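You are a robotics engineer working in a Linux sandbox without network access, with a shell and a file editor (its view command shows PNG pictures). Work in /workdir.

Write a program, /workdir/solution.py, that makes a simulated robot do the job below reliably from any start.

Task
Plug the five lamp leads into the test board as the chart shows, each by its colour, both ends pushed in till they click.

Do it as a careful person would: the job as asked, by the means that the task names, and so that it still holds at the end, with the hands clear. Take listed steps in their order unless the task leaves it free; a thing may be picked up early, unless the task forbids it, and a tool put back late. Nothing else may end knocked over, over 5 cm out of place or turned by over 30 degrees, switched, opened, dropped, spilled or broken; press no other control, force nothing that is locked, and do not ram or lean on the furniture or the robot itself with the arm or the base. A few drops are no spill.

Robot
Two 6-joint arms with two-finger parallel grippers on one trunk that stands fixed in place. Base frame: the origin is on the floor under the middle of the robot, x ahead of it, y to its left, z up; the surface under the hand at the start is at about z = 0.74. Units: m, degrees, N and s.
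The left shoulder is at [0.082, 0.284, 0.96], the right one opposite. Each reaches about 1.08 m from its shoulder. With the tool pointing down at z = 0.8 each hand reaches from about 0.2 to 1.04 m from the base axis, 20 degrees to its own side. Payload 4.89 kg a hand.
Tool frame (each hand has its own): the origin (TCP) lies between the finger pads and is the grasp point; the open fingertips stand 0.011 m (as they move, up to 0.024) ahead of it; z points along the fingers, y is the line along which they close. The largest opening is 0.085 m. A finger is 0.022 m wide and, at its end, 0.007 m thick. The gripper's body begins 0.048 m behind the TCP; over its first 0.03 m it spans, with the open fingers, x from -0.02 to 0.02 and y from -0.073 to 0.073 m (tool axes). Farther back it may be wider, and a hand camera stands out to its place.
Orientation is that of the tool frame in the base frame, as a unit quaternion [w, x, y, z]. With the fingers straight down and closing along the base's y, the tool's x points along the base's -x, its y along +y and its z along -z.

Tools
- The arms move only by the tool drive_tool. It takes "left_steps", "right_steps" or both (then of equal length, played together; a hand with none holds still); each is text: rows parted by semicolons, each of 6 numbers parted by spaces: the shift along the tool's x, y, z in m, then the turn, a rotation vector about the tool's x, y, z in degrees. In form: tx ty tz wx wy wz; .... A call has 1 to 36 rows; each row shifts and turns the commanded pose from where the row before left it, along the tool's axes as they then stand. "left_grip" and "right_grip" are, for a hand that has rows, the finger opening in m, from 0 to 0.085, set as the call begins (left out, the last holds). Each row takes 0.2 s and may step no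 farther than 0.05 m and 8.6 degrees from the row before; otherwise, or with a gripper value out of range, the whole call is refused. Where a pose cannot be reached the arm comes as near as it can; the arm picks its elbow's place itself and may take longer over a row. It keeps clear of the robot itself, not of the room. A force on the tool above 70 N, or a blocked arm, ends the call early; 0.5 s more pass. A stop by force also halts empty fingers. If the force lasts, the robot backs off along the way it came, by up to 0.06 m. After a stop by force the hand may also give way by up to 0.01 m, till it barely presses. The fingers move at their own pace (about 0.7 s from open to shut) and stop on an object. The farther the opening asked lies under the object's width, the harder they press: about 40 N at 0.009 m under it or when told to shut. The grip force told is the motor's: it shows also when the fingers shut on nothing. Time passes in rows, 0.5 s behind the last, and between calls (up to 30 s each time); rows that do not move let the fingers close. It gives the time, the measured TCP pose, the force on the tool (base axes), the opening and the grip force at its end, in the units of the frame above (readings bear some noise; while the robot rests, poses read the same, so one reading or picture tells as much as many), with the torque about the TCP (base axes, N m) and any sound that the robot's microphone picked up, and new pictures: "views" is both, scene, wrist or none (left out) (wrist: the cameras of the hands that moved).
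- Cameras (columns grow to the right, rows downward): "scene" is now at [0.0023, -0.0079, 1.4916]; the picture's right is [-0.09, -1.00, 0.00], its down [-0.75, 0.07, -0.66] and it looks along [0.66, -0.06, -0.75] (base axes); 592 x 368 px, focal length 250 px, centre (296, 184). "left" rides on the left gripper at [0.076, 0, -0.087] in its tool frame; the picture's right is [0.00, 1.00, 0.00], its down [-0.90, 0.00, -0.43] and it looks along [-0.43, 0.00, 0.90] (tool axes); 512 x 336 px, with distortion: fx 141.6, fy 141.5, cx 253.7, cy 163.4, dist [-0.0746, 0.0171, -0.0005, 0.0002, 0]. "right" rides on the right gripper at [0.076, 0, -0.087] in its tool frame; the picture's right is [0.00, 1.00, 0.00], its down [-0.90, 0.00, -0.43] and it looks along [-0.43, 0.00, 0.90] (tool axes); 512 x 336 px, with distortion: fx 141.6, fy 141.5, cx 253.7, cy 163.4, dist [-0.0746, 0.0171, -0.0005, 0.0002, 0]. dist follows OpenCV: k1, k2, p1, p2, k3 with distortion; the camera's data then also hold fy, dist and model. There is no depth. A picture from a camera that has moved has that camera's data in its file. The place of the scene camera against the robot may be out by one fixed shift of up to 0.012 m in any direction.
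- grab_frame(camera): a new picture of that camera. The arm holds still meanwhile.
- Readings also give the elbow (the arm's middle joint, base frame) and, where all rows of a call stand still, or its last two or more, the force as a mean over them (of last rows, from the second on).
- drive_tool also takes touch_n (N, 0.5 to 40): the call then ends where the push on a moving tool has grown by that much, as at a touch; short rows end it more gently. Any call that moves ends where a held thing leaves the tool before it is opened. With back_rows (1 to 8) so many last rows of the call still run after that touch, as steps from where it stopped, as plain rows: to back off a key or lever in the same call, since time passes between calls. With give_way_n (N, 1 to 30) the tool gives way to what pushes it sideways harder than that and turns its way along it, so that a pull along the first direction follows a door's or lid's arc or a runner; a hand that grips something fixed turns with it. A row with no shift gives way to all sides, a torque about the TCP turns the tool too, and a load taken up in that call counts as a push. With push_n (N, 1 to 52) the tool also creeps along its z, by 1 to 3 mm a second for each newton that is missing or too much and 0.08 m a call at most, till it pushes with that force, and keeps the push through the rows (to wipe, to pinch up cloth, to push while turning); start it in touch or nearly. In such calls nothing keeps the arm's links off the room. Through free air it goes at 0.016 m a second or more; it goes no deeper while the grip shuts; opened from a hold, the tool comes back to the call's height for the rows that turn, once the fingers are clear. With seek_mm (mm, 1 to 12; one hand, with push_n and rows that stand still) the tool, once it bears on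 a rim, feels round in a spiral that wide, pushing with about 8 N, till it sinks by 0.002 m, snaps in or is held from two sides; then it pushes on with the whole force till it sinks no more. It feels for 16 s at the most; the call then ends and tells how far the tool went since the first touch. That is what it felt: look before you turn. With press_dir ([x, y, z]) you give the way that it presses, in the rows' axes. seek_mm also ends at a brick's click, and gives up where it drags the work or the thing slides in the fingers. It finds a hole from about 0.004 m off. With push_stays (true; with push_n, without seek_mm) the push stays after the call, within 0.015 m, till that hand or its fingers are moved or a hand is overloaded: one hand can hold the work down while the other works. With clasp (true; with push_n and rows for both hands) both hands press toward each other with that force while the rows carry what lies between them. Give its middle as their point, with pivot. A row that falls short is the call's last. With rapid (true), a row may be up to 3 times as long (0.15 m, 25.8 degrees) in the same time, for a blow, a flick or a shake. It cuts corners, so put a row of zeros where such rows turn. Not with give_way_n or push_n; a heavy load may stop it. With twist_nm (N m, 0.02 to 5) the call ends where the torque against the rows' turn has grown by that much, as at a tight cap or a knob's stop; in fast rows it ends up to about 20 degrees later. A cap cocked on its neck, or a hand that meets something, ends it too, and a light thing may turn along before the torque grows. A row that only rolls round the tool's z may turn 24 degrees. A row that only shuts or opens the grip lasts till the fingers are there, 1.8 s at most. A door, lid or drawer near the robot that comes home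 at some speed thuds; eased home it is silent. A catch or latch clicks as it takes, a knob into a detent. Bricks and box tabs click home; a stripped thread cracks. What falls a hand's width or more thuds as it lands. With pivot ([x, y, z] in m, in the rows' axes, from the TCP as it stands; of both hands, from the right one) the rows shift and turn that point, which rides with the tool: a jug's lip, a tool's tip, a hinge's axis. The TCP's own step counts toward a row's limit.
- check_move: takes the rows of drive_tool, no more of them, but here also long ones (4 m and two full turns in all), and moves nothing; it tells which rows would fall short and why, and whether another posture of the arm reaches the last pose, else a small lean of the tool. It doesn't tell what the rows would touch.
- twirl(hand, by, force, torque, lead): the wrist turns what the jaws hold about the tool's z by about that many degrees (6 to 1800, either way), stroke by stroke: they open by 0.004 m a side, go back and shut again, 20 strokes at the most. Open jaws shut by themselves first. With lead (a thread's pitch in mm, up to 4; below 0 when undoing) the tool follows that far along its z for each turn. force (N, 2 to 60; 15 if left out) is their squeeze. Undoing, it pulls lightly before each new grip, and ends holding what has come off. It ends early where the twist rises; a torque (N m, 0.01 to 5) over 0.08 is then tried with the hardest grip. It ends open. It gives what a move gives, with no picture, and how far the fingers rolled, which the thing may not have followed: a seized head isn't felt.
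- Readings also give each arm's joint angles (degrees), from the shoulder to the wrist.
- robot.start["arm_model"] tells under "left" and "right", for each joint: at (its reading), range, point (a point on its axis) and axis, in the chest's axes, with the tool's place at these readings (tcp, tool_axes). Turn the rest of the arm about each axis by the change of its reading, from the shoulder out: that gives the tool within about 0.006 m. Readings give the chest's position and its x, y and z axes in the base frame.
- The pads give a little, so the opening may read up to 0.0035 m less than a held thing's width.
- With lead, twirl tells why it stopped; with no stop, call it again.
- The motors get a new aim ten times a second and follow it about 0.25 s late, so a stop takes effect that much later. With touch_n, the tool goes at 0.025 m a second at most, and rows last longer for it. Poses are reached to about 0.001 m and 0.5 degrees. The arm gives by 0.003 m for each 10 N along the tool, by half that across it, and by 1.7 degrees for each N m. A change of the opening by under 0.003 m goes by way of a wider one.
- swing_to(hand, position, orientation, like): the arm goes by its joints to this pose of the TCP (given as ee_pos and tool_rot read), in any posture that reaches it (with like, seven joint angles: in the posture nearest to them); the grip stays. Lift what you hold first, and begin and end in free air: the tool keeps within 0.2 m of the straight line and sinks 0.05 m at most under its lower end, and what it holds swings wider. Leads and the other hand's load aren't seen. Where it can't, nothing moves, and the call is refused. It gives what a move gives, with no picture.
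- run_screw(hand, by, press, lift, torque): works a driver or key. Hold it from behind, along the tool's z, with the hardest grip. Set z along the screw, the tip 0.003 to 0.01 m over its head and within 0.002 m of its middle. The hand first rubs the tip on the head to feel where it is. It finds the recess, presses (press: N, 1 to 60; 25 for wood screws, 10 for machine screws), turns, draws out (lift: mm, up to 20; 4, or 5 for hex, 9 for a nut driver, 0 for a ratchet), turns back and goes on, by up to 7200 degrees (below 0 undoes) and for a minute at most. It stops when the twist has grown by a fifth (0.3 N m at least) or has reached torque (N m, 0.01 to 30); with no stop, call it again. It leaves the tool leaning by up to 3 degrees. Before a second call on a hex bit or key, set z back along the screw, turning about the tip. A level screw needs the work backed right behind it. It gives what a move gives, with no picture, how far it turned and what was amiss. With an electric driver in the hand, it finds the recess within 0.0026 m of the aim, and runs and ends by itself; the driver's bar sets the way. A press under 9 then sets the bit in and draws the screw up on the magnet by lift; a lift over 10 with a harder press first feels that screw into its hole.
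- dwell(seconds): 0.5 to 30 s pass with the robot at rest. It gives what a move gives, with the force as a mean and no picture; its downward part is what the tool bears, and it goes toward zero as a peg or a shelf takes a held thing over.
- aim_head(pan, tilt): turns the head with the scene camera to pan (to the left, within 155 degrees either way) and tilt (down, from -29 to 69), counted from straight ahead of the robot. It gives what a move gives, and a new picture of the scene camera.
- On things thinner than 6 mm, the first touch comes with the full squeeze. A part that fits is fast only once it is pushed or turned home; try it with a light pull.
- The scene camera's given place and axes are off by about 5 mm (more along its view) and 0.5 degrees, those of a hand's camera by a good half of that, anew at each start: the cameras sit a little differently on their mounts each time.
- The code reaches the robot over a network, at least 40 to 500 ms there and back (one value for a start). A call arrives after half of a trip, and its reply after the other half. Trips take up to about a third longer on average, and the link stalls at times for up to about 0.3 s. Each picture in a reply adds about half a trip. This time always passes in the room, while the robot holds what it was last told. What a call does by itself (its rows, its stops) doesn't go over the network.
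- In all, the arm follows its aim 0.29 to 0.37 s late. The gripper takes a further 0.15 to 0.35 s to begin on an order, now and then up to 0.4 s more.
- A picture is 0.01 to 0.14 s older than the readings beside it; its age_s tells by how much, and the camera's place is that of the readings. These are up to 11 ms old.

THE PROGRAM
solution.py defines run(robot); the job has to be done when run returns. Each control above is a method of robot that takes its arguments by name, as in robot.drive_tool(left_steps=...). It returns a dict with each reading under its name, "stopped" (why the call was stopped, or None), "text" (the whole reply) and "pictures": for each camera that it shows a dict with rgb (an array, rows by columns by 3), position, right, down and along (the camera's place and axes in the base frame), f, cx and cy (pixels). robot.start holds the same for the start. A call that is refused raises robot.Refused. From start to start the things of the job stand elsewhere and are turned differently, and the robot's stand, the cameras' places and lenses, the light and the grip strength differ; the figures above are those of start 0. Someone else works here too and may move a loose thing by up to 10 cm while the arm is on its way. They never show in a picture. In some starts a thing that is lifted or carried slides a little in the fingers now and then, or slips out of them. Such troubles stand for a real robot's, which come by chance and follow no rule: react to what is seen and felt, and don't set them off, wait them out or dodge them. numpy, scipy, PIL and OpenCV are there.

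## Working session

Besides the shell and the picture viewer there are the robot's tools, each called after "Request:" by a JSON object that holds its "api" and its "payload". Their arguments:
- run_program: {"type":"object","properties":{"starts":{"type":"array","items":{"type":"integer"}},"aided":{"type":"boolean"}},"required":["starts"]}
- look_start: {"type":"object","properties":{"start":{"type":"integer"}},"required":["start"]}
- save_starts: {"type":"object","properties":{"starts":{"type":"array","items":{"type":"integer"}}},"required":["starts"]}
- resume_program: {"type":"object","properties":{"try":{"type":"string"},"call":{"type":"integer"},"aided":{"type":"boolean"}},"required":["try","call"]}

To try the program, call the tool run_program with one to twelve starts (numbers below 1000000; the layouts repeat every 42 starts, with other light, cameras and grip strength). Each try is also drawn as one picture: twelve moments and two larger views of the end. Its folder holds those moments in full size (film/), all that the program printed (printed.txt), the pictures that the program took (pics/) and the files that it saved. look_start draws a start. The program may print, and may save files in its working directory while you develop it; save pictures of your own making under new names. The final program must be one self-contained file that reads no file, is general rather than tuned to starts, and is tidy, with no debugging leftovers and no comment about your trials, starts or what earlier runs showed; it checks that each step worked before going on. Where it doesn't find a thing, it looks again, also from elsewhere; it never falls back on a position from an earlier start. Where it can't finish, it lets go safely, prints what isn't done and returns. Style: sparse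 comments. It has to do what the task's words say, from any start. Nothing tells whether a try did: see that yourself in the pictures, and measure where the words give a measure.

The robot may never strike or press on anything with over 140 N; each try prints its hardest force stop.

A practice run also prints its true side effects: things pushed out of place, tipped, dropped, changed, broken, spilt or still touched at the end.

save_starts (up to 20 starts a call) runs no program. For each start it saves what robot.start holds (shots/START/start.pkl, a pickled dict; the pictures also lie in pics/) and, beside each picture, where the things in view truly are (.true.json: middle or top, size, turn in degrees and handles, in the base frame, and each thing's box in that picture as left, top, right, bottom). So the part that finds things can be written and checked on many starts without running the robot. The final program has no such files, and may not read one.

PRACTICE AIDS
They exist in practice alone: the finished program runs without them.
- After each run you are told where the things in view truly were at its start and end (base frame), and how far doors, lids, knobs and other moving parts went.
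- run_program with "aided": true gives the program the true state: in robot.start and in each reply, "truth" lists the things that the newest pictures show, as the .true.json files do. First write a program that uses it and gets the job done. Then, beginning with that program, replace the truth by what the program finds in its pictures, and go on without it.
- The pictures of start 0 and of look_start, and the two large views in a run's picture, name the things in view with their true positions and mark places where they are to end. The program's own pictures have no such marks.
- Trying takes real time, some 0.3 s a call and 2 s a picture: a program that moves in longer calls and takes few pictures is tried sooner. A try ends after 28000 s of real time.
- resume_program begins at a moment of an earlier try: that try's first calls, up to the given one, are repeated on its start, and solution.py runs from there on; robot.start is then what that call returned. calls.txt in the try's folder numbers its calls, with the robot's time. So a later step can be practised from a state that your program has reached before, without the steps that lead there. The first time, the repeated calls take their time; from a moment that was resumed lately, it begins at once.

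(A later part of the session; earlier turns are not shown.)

Request:
{"api": "run_program", "payload": {"starts": [246,247,248,249,250,251,253,255,257,259,261,263]}}

```text
start 246: the program ran to its end; ended at 1115 s after 310 calls; force stops 0; side effects: none; picture: runs/027_start246/film.png
truly, at the start (base frame, m): red lamp lead middle [0.788, -0.447, 0.744]; red holder plug middle [0.929, -0.394, 0.75], turned -69.0 degrees; red banded flat plug middle [0.648, -0.5, 0.747], turned -69.0 degrees; yellow lamp lead middle [0.767, 0.159, 0.744]; yellow holder plug middle [0.917, 0.148, 0.75], turned -94.0 degrees; yellow banded flat plug middle [0.617, 0.169, 0.747], turned -94.0 degrees; green lamp lead middle [0.709, 0.335, 0.744]; green holder plug middle [0.858, 0.358, 0.75], turned -81.0 degrees; green banded flat plug middle [0.561, 0.313, 0.747], turned -81.0 degrees; blue lamp lead middle [0.693, -0.293, 0.744]; blue holder plug middle [0.843, -0.31, 0.75], turned -96.0 degrees; blue banded flat plug middle [0.544, -0.277, 0.747], turned -96.0 degrees; black lamp lead middle [0.779, 0.279, 0.744]; black holder plug middle [0.921, 0.33, 0.75], turned -70.0 degrees; black banded flat plug middle [0.638, 0.229, 0.747], turned -70.0 degrees
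truly, at the end (base frame, m): red lamp lead middle [0.753, -0.025, 0.857]; red holder plug middle [0.79, 0.04, 0.786], turned 29.0 degrees; red banded flat plug middle [0.686, -0.08, 0.787], turned -90.0 degrees; yellow lamp lead middle [0.756, 0.029, 0.837]; yellow holder plug middle [0.79, -0.02, 0.787], turned -75.0 degrees; yellow banded flat plug middle [0.686, 0.04, 0.787], turned -90.0 degrees; green lamp lead middle [0.75, -0.057, 0.86]; green holder plug middle [0.79, -0.08, 0.786], turned -41.0 degrees; green banded flat plug middle [0.686, -0.02, 0.787], turned -90.0 degrees; blue lamp lead middle [0.748, -0.159, 0.857]; blue holder plug middle [0.79, -0.14, 0.786], turned -62.0 degrees; blue banded flat plug middle [0.686, -0.2, 0.787], turned -90.0 degrees; black lamp lead middle [0.746, -0.158, 0.86]; black holder plug middle [0.79, -0.201, 0.786], turned -107.0 degrees; black banded flat plug middle [0.685, -0.14, 0.787], turned -90.0 degrees; lamp holder middle [0.66, 0.58, 0.76], turned -90.0 degrees
truly, parts that move: brown mailer left inner wall turns from 90 (shut) to 0 (open) degrees: -0 at the start, -0 to -0 on the way, -0 at the end
All five leads are plugged in.

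start 247: the program ran to its end; ended at 978 s after 298 calls; force stops 0; side effects: none; picture: runs/027_start247/film.png
truly, at the start (base frame, m): red lamp lead middle [0.825, -0.33, 0.744]; red holder plug middle [0.976, -0.344, 0.75], turned -95.0 degrees; red banded flat plug middle [0.676, -0.318, 0.747], turned -95.0 degrees; yellow lamp lead middle [0.795, 0.251, 0.744]; yellow holder plug middle [0.943, 0.283, 0.75], turned -78.0 degrees; yellow banded flat plug middle [0.649, 0.218, 0.747], turned -78.0 degrees; green lamp lead middle [0.785, 0.424, 0.744]; green holder plug middle [0.936, 0.427, 0.75], turned -89.0 degrees; green banded flat plug middle [0.635, 0.422, 0.747], turned -89.0 degrees; blue lamp lead middle [0.874, -0.245, 0.744]; blue holder plug middle [1.023, -0.266, 0.75], turned -98.0 degrees; blue banded flat plug middle [0.725, -0.223, 0.747], turned -98.0 degrees; black lamp lead middle [0.772, 0.338, 0.744]; black holder plug middle [0.921, 0.364, 0.75], turned -80.0 degrees; black banded flat plug middle [0.624, 0.313, 0.747], turned -80.0 degrees
truly, at the end (base frame, m): red lamp lead middle [0.798, 0.079, 0.859]; red holder plug middle [0.84, 0.14, 0.786], turned -4.0 degrees; red banded flat plug middle [0.736, 0.02, 0.787], turned -89.0 degrees; yellow lamp lead middle [0.795, 0.114, 0.864]; yellow holder plug middle [0.84, 0.08, 0.786], turned -60.0 degrees; yellow banded flat plug middle [0.736, 0.14, 0.787], turned -89.0 degrees; green lamp lead middle [0.798, 0.048, 0.863]; green holder plug middle [0.84, 0.02, 0.787], turned -62.0 degrees; green banded flat plug middle [0.736, 0.08, 0.787], turned -90.0 degrees; blue lamp lead middle [0.794, -0.064, 0.861]; blue holder plug middle [0.84, -0.04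, 0.786], turned -114.0 degrees; blue banded flat plug middle [0.736, -0.1, 0.787], turned -90.0 degrees; black lamp lead middle [0.796, -0.06, 0.863]; black holder plug middle [0.84, -0.101, 0.787], turned -121.0 degrees; black banded flat plug middle [0.736, -0.04, 0.787], turned -89.0 degrees; brown mailer left front ear middle [0.632, -0.798, 0.741], turned to -0.0 degrees (shut 90.0, open 0.0)
truly, parts that move: brown mailer left front ear turns from 90 (shut) to 0 (open) degrees: -0 at the start, -0 to -0 on the way, -0 at the end; brown mailer left inner wall turns from 90 (shut) to 0 (open) degrees: -0 at the start, -0 to -0 on the way, -0 at the end; brown mailer left wall top turns from 90 (shut) to 0 (open) degrees: -0 at the start, -0 to -0 on the way, -0 at the end
All five leads are plugged in.

start 248: the program ran to its end; ended at 1008 s after 296 calls; force stops 0; side effects: none; picture: runs/027_start248/film.png
truly, at the start (base frame, m): red lamp lead middle [0.703, -0.356, 0.744]; red holder plug middle [0.854, -0.35, 0.75], turned -88.0 degrees; red banded flat plug middle [0.553, -0.362, 0.747], turned -88.0 degrees; yellow lamp lead middle [0.833, 0.241, 0.744]; yellow holder plug middle [0.983, 0.259, 0.75], turned -83.0 degrees; yellow banded flat plug middle [0.684, 0.223, 0.747], turned -83.0 degrees; green lamp lead middle [0.792, 0.361, 0.744]; green holder plug middle [0.942, 0.343, 0.75], turned -97.0 degrees; green banded flat plug middle [0.644, 0.379, 0.747], turned -97.0 degrees; blue lamp lead middle [0.686, -0.247, 0.744]; blue holder plug middle [0.825, -0.306, 0.75], turned -113.0 degrees; blue banded flat plug middle [0.548, -0.188, 0.747], turned -113.0 degrees; black lamp lead middle [0.709, 0.2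, 0.744]; black holder plug middle [0.846, 0.262, 0.75], turned -66.0 degrees; black banded flat plug middle [0.572, 0.138, 0.747], turned -66.0 degrees; lamp holder middle [0.66, 0.63, 0.76], turned -90.0 degrees
truly, at the end (base frame, m): red lamp lead middle [0.747, 0.029, 0.859]; red holder plug middle [0.79, 0.09, 0.786], turned -16.0 degrees; red banded flat plug middle [0.686, -0.03, 0.787], turned -90.0 degrees; yellow lamp lead middle [0.744, 0.063, 0.862]; yellow holder plug middle [0.79, 0.03, 0.786], turned -76.0 degrees; yellow banded flat plug middle [0.686, 0.09, 0.787], turned -90.0 degrees; green lamp lead middle [0.749, -0.007, 0.861]; green holder plug middle [0.79, -0.03, 0.786], turned -29.0 degrees; green banded flat plug middle [0.686, 0.03, 0.787], turned -91.0 degrees; blue lamp lead middle [0.745, -0.113, 0.862]; blue holder plug middle [0.79, -0.09, 0.786], turned -105.0 degrees; blue banded flat plug middle [0.686, -0.15, 0.787], turned -90.0 degrees; black lamp lead middle [0.743, -0.112, 0.864]; black holder plug middle [0.79, -0.151, 0.786], turned -105.0 degrees; black banded flat plug middle [0.686, -0.09, 0.787], turned -90.0 degrees; lamp holder middle [0.66, 0.63, 0.76], turned -90.0 degrees
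All five leads are plugged in.

start 249: the program ran to its end; ended at 1070 s after 312 calls; force stops 0; side effects: none; picture: runs/027_start249/film.png
truly, at the start (base frame, m): red lamp lead middle [0.643, -0.376, 0.744]; red holder plug middle [0.787, -0.334, 0.75], turned -74.0 degrees; red banded flat plug middle [0.499, -0.419, 0.747], turned -74.0 degrees; yellow lamp lead middle [0.588, 0.193, 0.744]; yellow holder plug middle [0.738, 0.207, 0.75], turned -85.0 degrees; yellow banded flat plug middle [0.438, 0.179, 0.747], turned -85.0 degrees; green lamp lead middle [0.699, 0.36, 0.752]; green holder plug middle [0.849, 0.337, 0.75], turned -97.0 degrees; green banded flat plug middle [0.551, 0.376, 0.747], turned -97.0 degrees; blue lamp lead middle [0.585, -0.26, 0.744]; blue holder plug middle [0.729, -0.304, 0.75], turned -107.0 degrees; blue banded flat plug middle [0.441, -0.215, 0.747], turned -107.0 degrees; black lamp lead middle [0.556, 0.334, 0.744]; black holder plug middle [0.706, 0.354, 0.75], turned -83.0 degrees; black banded flat plug middle [0.407, 0.315, 0.747], turned -83.0 degrees; wiring chart middle [0.881, -0.049, 0.873], turned -89.0 degrees
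truly, at the end (base frame, m): red lamp lead middle [0.598, 0.029, 0.86]; red holder plug middle [0.64, 0.09, 0.786], turned 0.0 degrees; red banded flat plug middle [0.536, -0.031, 0.788], turned -90.0 degrees; yellow lamp lead middle [0.593, 0.064, 0.864]; yellow holder plug middle [0.64, 0.03, 0.786], turned -91.0 degrees; yellow banded flat plug middle [0.536, 0.09, 0.787], turned -89.0 degrees; green lamp lead middle [0.602, 0.007, 0.862]; green holder plug middle [0.64, -0.03, 0.786], turned -83.0 degrees; green banded flat plug middle [0.536, 0.03, 0.787], turned -90.0 degrees; blue lamp lead middle [0.601, -0.116, 0.861]; blue holder plug middle [0.64, -0.09, 0.786], turned -45.0 degrees; blue banded flat plug middle [0.536, -0.15, 0.787], turned -90.0 degrees; black lamp lead middle [0.593, -0.108, 0.863]; black holder plug middle [0.64, -0.15, 0.786], turned -136.0 degrees; black banded flat plug middle [0.536, -0.09, 0.787], turned -90.0 degrees; lamp holder middle [0.51, 0.63, 0.76], turned -90.0 degrees
All five leads are plugged in.

start 250: the program ran to its end; ended at 1005 s after 302 calls; force stops 0; side effects: none; picture: runs/027_start250/film.png
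truly, at the start (base frame, m): red lamp lead middle [0.66, -0.285, 0.744]; red holder plug middle [0.806, -0.245, 0.75], turned -74.0 degrees; red banded flat plug middle [0.516, -0.325, 0.747], turned -74.0 degrees; yellow lamp lead middle [0.571, 0.313, 0.744]; yellow holder plug middle [0.713, 0.264, 0.75], turned -106.0 degrees; yellow banded flat plug middle [0.429, 0.356, 0.747], turned -102.0 degrees; green lamp lead middle [0.561, 0.486, 0.744]; green holder plug middle [0.712, 0.49, 0.75], turned -88.0 degrees; green banded flat plug middle [0.411, 0.482, 0.747], turned -88.0 degrees; blue lamp lead middle [0.579, -0.2, 0.744]; blue holder plug middle [0.729, -0.185, 0.75], turned -84.0 degrees; blue banded flat plug middle [0.43, -0.215, 0.747], turned -84.0 degrees; black lamp lead middle [0.603, 0.301, 0.746]; black holder plug middle [0.744, 0.355, 0.75], turned -68.0 degrees; black banded flat plug middle [0.459, 0.256, 0.747], turned -75.0 degrees; wiring chart middle [0.872, 0.096, 0.873], turned -85.0 degrees
truly, at the end (base frame, m): red lamp lead middle [0.579, 0.144, 0.857]; red holder plug middle [0.64, 0.19, 0.786], turned -135.0 degrees; red banded flat plug middle [0.536, 0.07, 0.787], turned -90.0 degrees; yellow lamp lead middle [0.592, 0.15, 0.863]; yellow holder plug middle [0.64, 0.129, 0.787], turned -89.0 degrees; yellow banded flat plug middle [0.536, 0.19, 0.787], turned -90.0 degrees; green lamp lead middle [0.596, 0.097, 0.865]; green holder plug middle [0.64, 0.07, 0.786], turned -90.0 degrees; green banded flat plug middle [0.536, 0.13, 0.787], turned -90.0 degrees; blue lamp lead middle [0.601, -0.017, 0.862]; blue holder plug middle [0.64, 0.01, 0.786], turned -31.0 degrees; blue banded flat plug middle [0.536, -0.05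, 0.787], turned -90.0 degrees; black lamp lead middle [0.593, -0.011, 0.864]; black holder plug middle [0.64, -0.05, 0.786], turned -133.0 degrees; black banded flat plug middle [0.536, 0.01, 0.787], turned -89.0 degrees; lamp holder middle [0.51, 0.73, 0.76], turned -90.0 degrees
truly, parts that move: brown mailer left inner wall turns from 90 (shut) to 0 (open) degrees: -0 at the start, -0 to -0 on the way, -0 at the end; brown mailer left wall top turns from 90 (shut) to 0 (open) degrees: -0 at the start, -0 to -0 on the way, -0 at the end; brown mailer left front ear turns from 90 (shut) to 0 (open) degrees: -0 at the start, -0 to -0 on the way, -0 at the end
All five leads are plugged in.

start 251: the program ran to its end; ended at 1196 s after 339 calls; force stops 0; side effects: none; picture: runs/027_start251/film.png
truly, at the start (base frame, m): red lamp lead middle [0.757, -0.309, 0.744]; red holder plug middle [0.905, -0.337, 0.75], turned -101.0 degrees; red banded flat plug middle [0.609, -0.28, 0.747], turned -101.0 degrees; yellow lamp lead middle [0.663, 0.237, 0.754]; yellow holder plug middle [0.802, 0.297, 0.75], turned -68.0 degrees; yellow banded flat plug middle [0.524, 0.182, 0.747], turned -68.0 degrees; green lamp lead middle [0.75, 0.375, 0.744]; green holder plug middle [0.891, 0.43, 0.75], turned -68.0 degrees; green banded flat plug middle [0.611, 0.32, 0.747], turned -68.0 degrees; blue lamp lead middle [0.659, -0.223, 0.744]; blue holder plug middle [0.805, -0.262, 0.75], turned -105.0 degrees; blue banded flat plug middle [0.514, -0.184, 0.747], turned -105.0 degrees; black lamp lead middle [0.795, 0.248, 0.744]; black holder plug middle [0.946, 0.259, 0.75], turned -86.0 degrees; black banded flat plug middle [0.646, 0.237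, 0.747], turned -86.0 degrees; wiring chart middle [0.985, -0.019, 0.873], turned -101.0 degrees
truly, at the end (base frame, m): red lamp lead middle [0.676, 0.1, 0.849]; red holder plug middle [0.741, 0.14, 0.787], turned -161.0 degrees; red banded flat plug middle [0.636, 0.02, 0.787], turned -90.0 degrees; yellow lamp lead middle [0.713, 0.127, 0.824]; yellow holder plug middle [0.74, 0.079, 0.786], turned -82.0 degrees; yellow banded flat plug middle [0.636, 0.14, 0.787], turned -90.0 degrees; green lamp lead middle [0.697, 0.044, 0.863]; green holder plug middle [0.74, 0.02, 0.786], turned -55.0 degrees; green banded flat plug middle [0.636, 0.08, 0.787], turned -90.0 degrees; blue lamp lead middle [0.694, -0.064, 0.863]; blue holder plug middle [0.74, -0.041, 0.787], turned -105.0 degrees; blue banded flat plug middle [0.636, -0.1, 0.787], turned -89.0 degrees; black lamp lead middle [0.692, -0.065, 0.865]; black holder plug middle [0.74, -0.101, 0.786], turned -89.0 degrees; black banded flat plug middle [0.636, -0.04, 0.787], turned -90.0 degrees; lamp holder middle [0.61, 0.68, 0.76], turned -90.0 degrees
truly, parts that move: brown mailer left front ear turns from 90 (shut) to 0 (open) degrees: -0 at the start, -0 to -0 on the way, -0 at the end
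All five leads are plugged in.

start 253: the program ran to its end; ended at 1083 s after 313 calls; force stops 0; side effects: none; picture: runs/027_start253/film.png
truly, at the start (base frame, m): red lamp lead middle [0.751, -0.288, 0.744]; red holder plug middle [0.903, -0.287, 0.75], turned -90.0 degrees; red banded flat plug middle [0.601, -0.289, 0.747], turned -90.0 degrees; yellow lamp lead middle [0.741, 0.12, 0.744]; yellow holder plug middle [0.88, 0.179, 0.75], turned -67.0 degrees; yellow banded flat plug middle [0.603, 0.062, 0.747], turned -67.0 degrees; green lamp lead middle [0.82, 0.275, 0.745]; green holder plug middle [0.963, 0.322, 0.75], turned -74.0 degrees; green banded flat plug middle [0.686, 0.21, 0.748], turned -59.0 degrees; blue lamp lead middle [0.887, -0.358, 0.744]; blue holder plug middle [1.028, -0.413, 0.75], turned -111.0 degrees; blue banded flat plug middle [0.747, -0.304, 0.747], turned -111.0 degrees; black lamp lead middle [0.747, 0.272, 0.744]; black holder plug middle [0.896, 0.252, 0.75], turned -95.0 degrees; black banded flat plug middle [0.6, 0.298, 0.747], turned -99.0 degrees; lamp holder middle [0.71, 0.58, 0.76], turned -90.0 degrees
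truly, at the end (base frame, m): red lamp lead middle [0.798, -0.022, 0.861]; red holder plug middle [0.84, 0.04, 0.786], turned 21.0 degrees; red banded flat plug middle [0.736, -0.08, 0.787], turned -90.0 degrees; yellow lamp lead middle [0.796, 0.007, 0.861]; yellow holder plug middle [0.84, -0.021, 0.787], turned -57.0 degrees; yellow banded flat plug middle [0.736, 0.04, 0.787], turned -90.0 degrees; green lamp lead middle [0.797, -0.054, 0.863]; green holder plug middle [0.84, -0.08, 0.786], turned -61.0 degrees; green banded flat plug middle [0.736, -0.02, 0.787], turned -90.0 degrees; blue lamp lead middle [0.783, -0.143, 0.849]; blue holder plug middle [0.84, -0.14, 0.786], turned -119.0 degrees; blue banded flat plug middle [0.736, -0.2, 0.787], turned -90.0 degrees; black lamp lead middle [0.796, -0.162, 0.863]; black holder plug middle [0.84, -0.2, 0.786], turned -78.0 degrees; black banded flat plug middle [0.736, -0.14, 0.787], turned -89.0 degrees
All five leads are plugged in.

start 255: the program ran to its end; ended at 1219 s after 314 calls; force stops 0; side effects: none; picture: runs/027_start255/film.png
truly, at the start (base frame, m): red lamp lead middle [0.613, -0.342, 0.744]; red holder plug middle [0.757, -0.386, 0.75], turned -107.0 degrees; red banded flat plug middle [0.469, -0.299, 0.747], turned -107.0 degrees; yellow lamp lead middle [0.75, 0.25, 0.744]; yellow holder plug middle [0.901, 0.252, 0.75], turned -87.0 degrees; yellow banded flat plug middle [0.601, 0.238, 0.747], turned -87.0 degrees; green lamp lead middle [0.71, 0.411, 0.744]; green holder plug middle [0.861, 0.422, 0.75], turned -86.0 degrees; green banded flat plug middle [0.56, 0.4, 0.747], turned -86.0 degrees; blue lamp lead middle [0.666, -0.221, 0.744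]; blue holder plug middle [0.817, -0.229, 0.75], turned -93.0 degrees; blue banded flat plug middle [0.517, -0.213, 0.747], turned -93.0 degrees; black lamp lead middle [0.605, 0.258, 0.746]; black holder plug middle [0.756, 0.241, 0.75], turned -95.0 degrees; black banded flat plug middle [0.456, 0.268, 0.747], turned -95.0 degrees; wiring chart middle [0.932, 0.011, 0.873], turned -93.0 degrees
truly, at the end (base frame, m): red lamp lead middle [0.625, 0.1, 0.849]; red holder plug middle [0.69, 0.14, 0.786], turned -157.0 degrees; red banded flat plug middle [0.586, 0.02, 0.787], turned -89.0 degrees; yellow lamp lead middle [0.653, 0.123, 0.844]; yellow holder plug middle [0.69, 0.079, 0.786], turned -46.0 degrees; yellow banded flat plug middle [0.586, 0.14, 0.787], turned -90.0 degrees; green lamp lead middle [0.647, 0.046, 0.863]; green holder plug middle [0.69, 0.02, 0.786], turned -65.0 degrees; green banded flat plug middle [0.586, 0.08, 0.787], turned -90.0 degrees; blue lamp lead middle [0.649, -0.066, 0.861]; blue holder plug middle [0.69, -0.04, 0.786], turned -89.0 degrees; blue banded flat plug middle [0.586, -0.1, 0.787], turned -90.0 degrees; black lamp lead middle [0.646, -0.06, 0.862]; black holder plug middle [0.69, -0.1, 0.786], turned -89.0 degrees; black banded flat plug middle [0.586, -0.04, 0.787], turned -90.0 degrees; lamp holder middle [0.56, 0.68, 0.76], turned -90.0 degrees
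All five leads are plugged in.

start 257: the program ran to its end; ended at 983 s after 306 calls; force stops 0; side effects: none; picture: runs/027_start257/film.png
truly, at the start (base frame, m): red lamp lead middle [0.817, -0.364, 0.744]; red holder plug middle [0.967, -0.371, 0.75], turned -93.0 degrees; red banded flat plug middle [0.667, -0.356, 0.747], turned -93.0 degrees; yellow lamp lead middle [0.876, 0.195, 0.744]; yellow holder plug middle [1.024, 0.223, 0.75], turned -79.0 degrees; yellow banded flat plug middle [0.729, 0.167, 0.747], turned -79.0 degrees; green lamp lead middle [0.747, 0.302, 0.751]; green holder plug middle [0.899, 0.309, 0.75], turned -87.0 degrees; green banded flat plug middle [0.599, 0.293, 0.748], turned -87.0 degrees; blue lamp lead middle [0.901, -0.328, 0.744]; blue holder plug middle [1.044, -0.375, 0.75], turned -108.0 degrees; blue banded flat plug middle [0.758, -0.283, 0.747], turned -108.0 degrees; black lamp lead middle [0.806, 0.278, 0.744]; black holder plug middle [0.956, 0.257, 0.75], turned -98.0 degrees; black banded flat plug middle [0.658, 0.298, 0.747], turned -98.0 degrees; lamp holder middle [0.71, 0.58, 0.76], turned -90.0 degrees
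truly, at the end (base frame, m): red lamp lead middle [0.803, -0.026, 0.858]; red holder plug middle [0.84, 0.04, 0.786], turned 51.0 degrees; red banded flat plug middle [0.736, -0.08, 0.787], turned -91.0 degrees; yellow lamp lead middle [0.8, 0.003, 0.853]; yellow holder plug middle [0.84, -0.02, 0.786], turned -19.0 degrees; yellow banded flat plug middle [0.736, 0.04, 0.787], turned -90.0 degrees; green lamp lead middle [0.796, -0.037, 0.855]; green holder plug middle [0.84, -0.08, 0.786], turned -19.0 degrees; green banded flat plug middle [0.736, -0.02, 0.787], turned -90.0 degrees; blue lamp lead middle [0.792, -0.164, 0.862]; blue holder plug middle [0.84, -0.141, 0.786], turned -120.0 degrees; blue banded flat plug middle [0.736, -0.2, 0.787], turned -90.0 degrees; black lamp lead middle [0.796, -0.161, 0.863]; black holder plug middle [0.84, -0.201, 0.787], turned -119.0 degrees; black banded flat plug middle [0.736, -0.14, 0.787], turned -90.0 degrees
truly, parts that move: brown mailer left inner wall turns from 90 (shut) to 0 (open) degrees: -0 at the start, -0 to -0 on the way, -0 at the end
All five leads are plugged in.

start 259: the program ran to its end; ended at 1081 s after 320 calls; force stops 0; side effects: none; picture: runs/027_start259/film.png
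truly, at the start (base frame, m): red lamp lead middle [0.805, -0.323, 0.744]; red holder plug middle [0.954, -0.348, 0.75], turned -100.0 degrees; red banded flat plug middle [0.657, -0.298, 0.747], turned -100.0 degrees; yellow lamp lead middle [0.693, 0.263, 0.744]; yellow holder plug middle [0.841, 0.288, 0.75], turned -80.0 degrees; yellow banded flat plug middle [0.545, 0.238, 0.747], turned -80.0 degrees; green lamp lead middle [0.779, 0.44, 0.744]; green holder plug middle [0.93, 0.442, 0.75], turned -89.0 degrees; green banded flat plug middle [0.63, 0.438, 0.747], turned -89.0 degrees; blue lamp lead middle [0.791, -0.268, 0.744]; blue holder plug middle [0.938, -0.303, 0.75], turned -104.0 degrees; blue banded flat plug middle [0.645, -0.232, 0.747], turned -104.0 degrees; black lamp lead middle [0.803, 0.313, 0.744]; black holder plug middle [0.951, 0.281, 0.75], turned -100.0 degrees; black banded flat plug middle [0.655, 0.332, 0.747], turned -100.0 degrees
truly, at the end (base frame, m): red lamp lead middle [0.746, 0.077, 0.86]; red holder plug middle [0.79, 0.14, 0.786], turned -31.0 degrees; red banded flat plug middle [0.686, 0.02, 0.787], turned -90.0 degrees; yellow lamp lead middle [0.743, 0.112, 0.863]; yellow holder plug middle [0.79, 0.08, 0.786], turned -75.0 degrees; yellow banded flat plug middle [0.686, 0.14, 0.787], turned -89.0 degrees; green lamp lead middle [0.746, 0.044, 0.863]; green holder plug middle [0.79, 0.02, 0.786], turned -64.0 degrees; green banded flat plug middle [0.686, 0.08, 0.787], turned -90.0 degrees; blue lamp lead middle [0.747, -0.064, 0.86]; blue holder plug middle [0.79, -0.04, 0.786], turned -103.0 degrees; blue banded flat plug middle [0.686, -0.1, 0.787], turned -89.0 degrees; black lamp lead middle [0.743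, -0.057, 0.861]; black holder plug middle [0.79, -0.1, 0.786], turned -62.0 degrees; black banded flat plug middle [0.685, -0.04, 0.787], turned -90.0 degrees; brown mailer left front ear middle [0.582, -0.798, 0.741], turned to -0.0 degrees (shut 90.0, open 0.0)
truly, parts that move: brown mailer left front ear turns from 90 (shut) to 0 (open) degrees: -0 at the start, -0 to -0 on the way, -0 at the end
Setback: the black holder plug is not where it was.
All five leads are plugged in.

start 261: the program ran to its end; ended at 1011 s after 310 calls; force stops 0; side effects: none; picture: runs/027_start261/film.png
truly, at the start (base frame, m): red lamp lead middle [0.735, -0.475, 0.744]; red holder plug middle [0.882, -0.44, 0.75], turned -76.0 degrees; red banded flat plug middle [0.589, -0.511, 0.747], turned -76.0 degrees; yellow lamp lead middle [0.83, 0.151, 0.75]; yellow holder plug middle [0.972, 0.204, 0.75], turned -66.0 degrees; yellow banded flat plug middle [0.698, 0.082, 0.747], turned -66.0 degrees; green lamp lead middle [0.739, 0.198, 0.744]; green holder plug middle [0.883, 0.244, 0.75], turned -73.0 degrees; green banded flat plug middle [0.596, 0.153, 0.747], turned -73.0 degrees; blue lamp lead middle [0.738, -0.408, 0.744]; blue holder plug middle [0.888, -0.393, 0.75], turned -84.0 degrees; blue banded flat plug middle [0.589, -0.423, 0.747], turned -84.0 degrees; black lamp lead middle [0.701, 0.087, 0.751]; black holder plug middle [0.837, 0.149, 0.75], turned -67.0 degrees; black banded flat plug middle [0.56, 0.032, 0.747], turned -67.0 degrees; wiring chart middle [1.033, -0.118, 0.873], turned -82.0 degrees
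truly, at the end (base frame, m): red lamp lead middle [0.748, -0.069, 0.859]; red holder plug middle [0.79, -0.01, 0.786], turned -13.0 degrees; red banded flat plug middle [0.686, -0.13, 0.787], turned -89.0 degrees; yellow lamp lead middle [0.763, -0.01, 0.831]; yellow holder plug middle [0.79, -0.07, 0.786], turned -15.0 degrees; yellow banded flat plug middle [0.686, -0.01, 0.787], turned -89.0 degrees; green lamp lead middle [0.748, -0.103, 0.864]; green holder plug middle [0.79, -0.13, 0.786], turned -60.0 degrees; green banded flat plug middle [0.686, -0.07, 0.787], turned -89.0 degrees; blue lamp lead middle [0.75, -0.217, 0.862]; blue holder plug middle [0.79, -0.19, 0.786], turned -61.0 degrees; blue banded flat plug middle [0.686, -0.25, 0.787], turned -90.0 degrees; black lamp lead middle [0.744, -0.22, 0.865]; black holder plug middle [0.79, -0.251, 0.786], turned -105.0 degrees; black banded flat plug middle [0.686, -0.19, 0.787], turned -91.0 degrees; lamp holder middle [0.66, 0.53, 0.76], turned -90.0 degrees
truly, parts that move: brown mailer left inner wall turns from 90 (shut) to 0 (open) degrees: -0 at the start, -0 to -0 on the way, -0 at the end
Setback: the blue holder plug is not where it was.
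All five leads are plugged in.

start 263: the program ran to its end; ended at 991 s after 299 calls; force stops 0; side effects: none; picture: runs/027_start263/film.png
truly, at the start (base frame, m): red lamp lead middle [0.725, -0.502, 0.744]; red holder plug middle [0.875, -0.494, 0.75], turned -87.0 degrees; red banded flat plug middle [0.575, -0.51, 0.747], turned -87.0 degrees; yellow lamp lead middle [0.735, 0.077, 0.744]; yellow holder plug middle [0.886, 0.079, 0.75], turned -89.0 degrees; yellow banded flat plug middle [0.585, 0.073, 0.747], turned -89.0 degrees; green lamp lead middle [0.816, 0.283, 0.744]; green holder plug middle [0.966, 0.297, 0.75], turned -85.0 degrees; green banded flat plug middle [0.666, 0.27, 0.747], turned -85.0 degrees; blue lamp lead middle [0.701, -0.372, 0.744]; blue holder plug middle [0.852, -0.372, 0.75], turned -90.0 degrees; blue banded flat plug middle [0.551, -0.373, 0.747], turned -90.0 degrees; black lamp lead middle [0.747, 0.152, 0.744]; black holder plug middle [0.896, 0.125, 0.75], turned -100.0 degrees; black banded flat plug middle [0.6, 0.179, 0.747], turned -100.0 degrees; wiring chart middle [1.024, -0.19, 0.873], turned -88.0 degrees
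truly, at the end (base frame, m): red lamp lead middle [0.724, -0.05, 0.848]; red holder plug middle [0.79, -0.01, 0.786], turned -151.0 degrees; red banded flat plug middle [0.686, -0.13, 0.787], turned -90.0 degrees; yellow lamp lead middle [0.752, -0.042, 0.848]; yellow holder plug middle [0.79, -0.07, 0.786], turned -59.0 degrees; yellow banded flat plug middle [0.686, -0.01, 0.787], turned -90.0 degrees; green lamp lead middle [0.748, -0.107, 0.864]; green holder plug middle [0.79, -0.13, 0.786], turned -52.0 degrees; green banded flat plug middle [0.686, -0.07, 0.787], turned -90.0 degrees; blue lamp lead middle [0.754, -0.218, 0.86]; blue holder plug middle [0.79, -0.191, 0.787], turned -59.0 degrees; blue banded flat plug middle [0.686, -0.25, 0.787], turned -90.0 degrees; black lamp lead middle [0.746, -0.208, 0.86]; black holder plug middle [0.79, -0.25, 0.786], turned -105.0 degrees; black banded flat plug middle [0.686, -0.19, 0.787], turned -89.0 degrees; coiled holder lead middle [0.67, -0.75, 0.749], turned -60.0 degrees
truly, parts that move: brown mailer left inner wall turns from 90 (shut) to 0 (open) degrees: -0 at the start, -0 to -0 on the way, -0 at the end
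Setback: the yellow holder plug is not where it was.
All five leads are plugged in.
```

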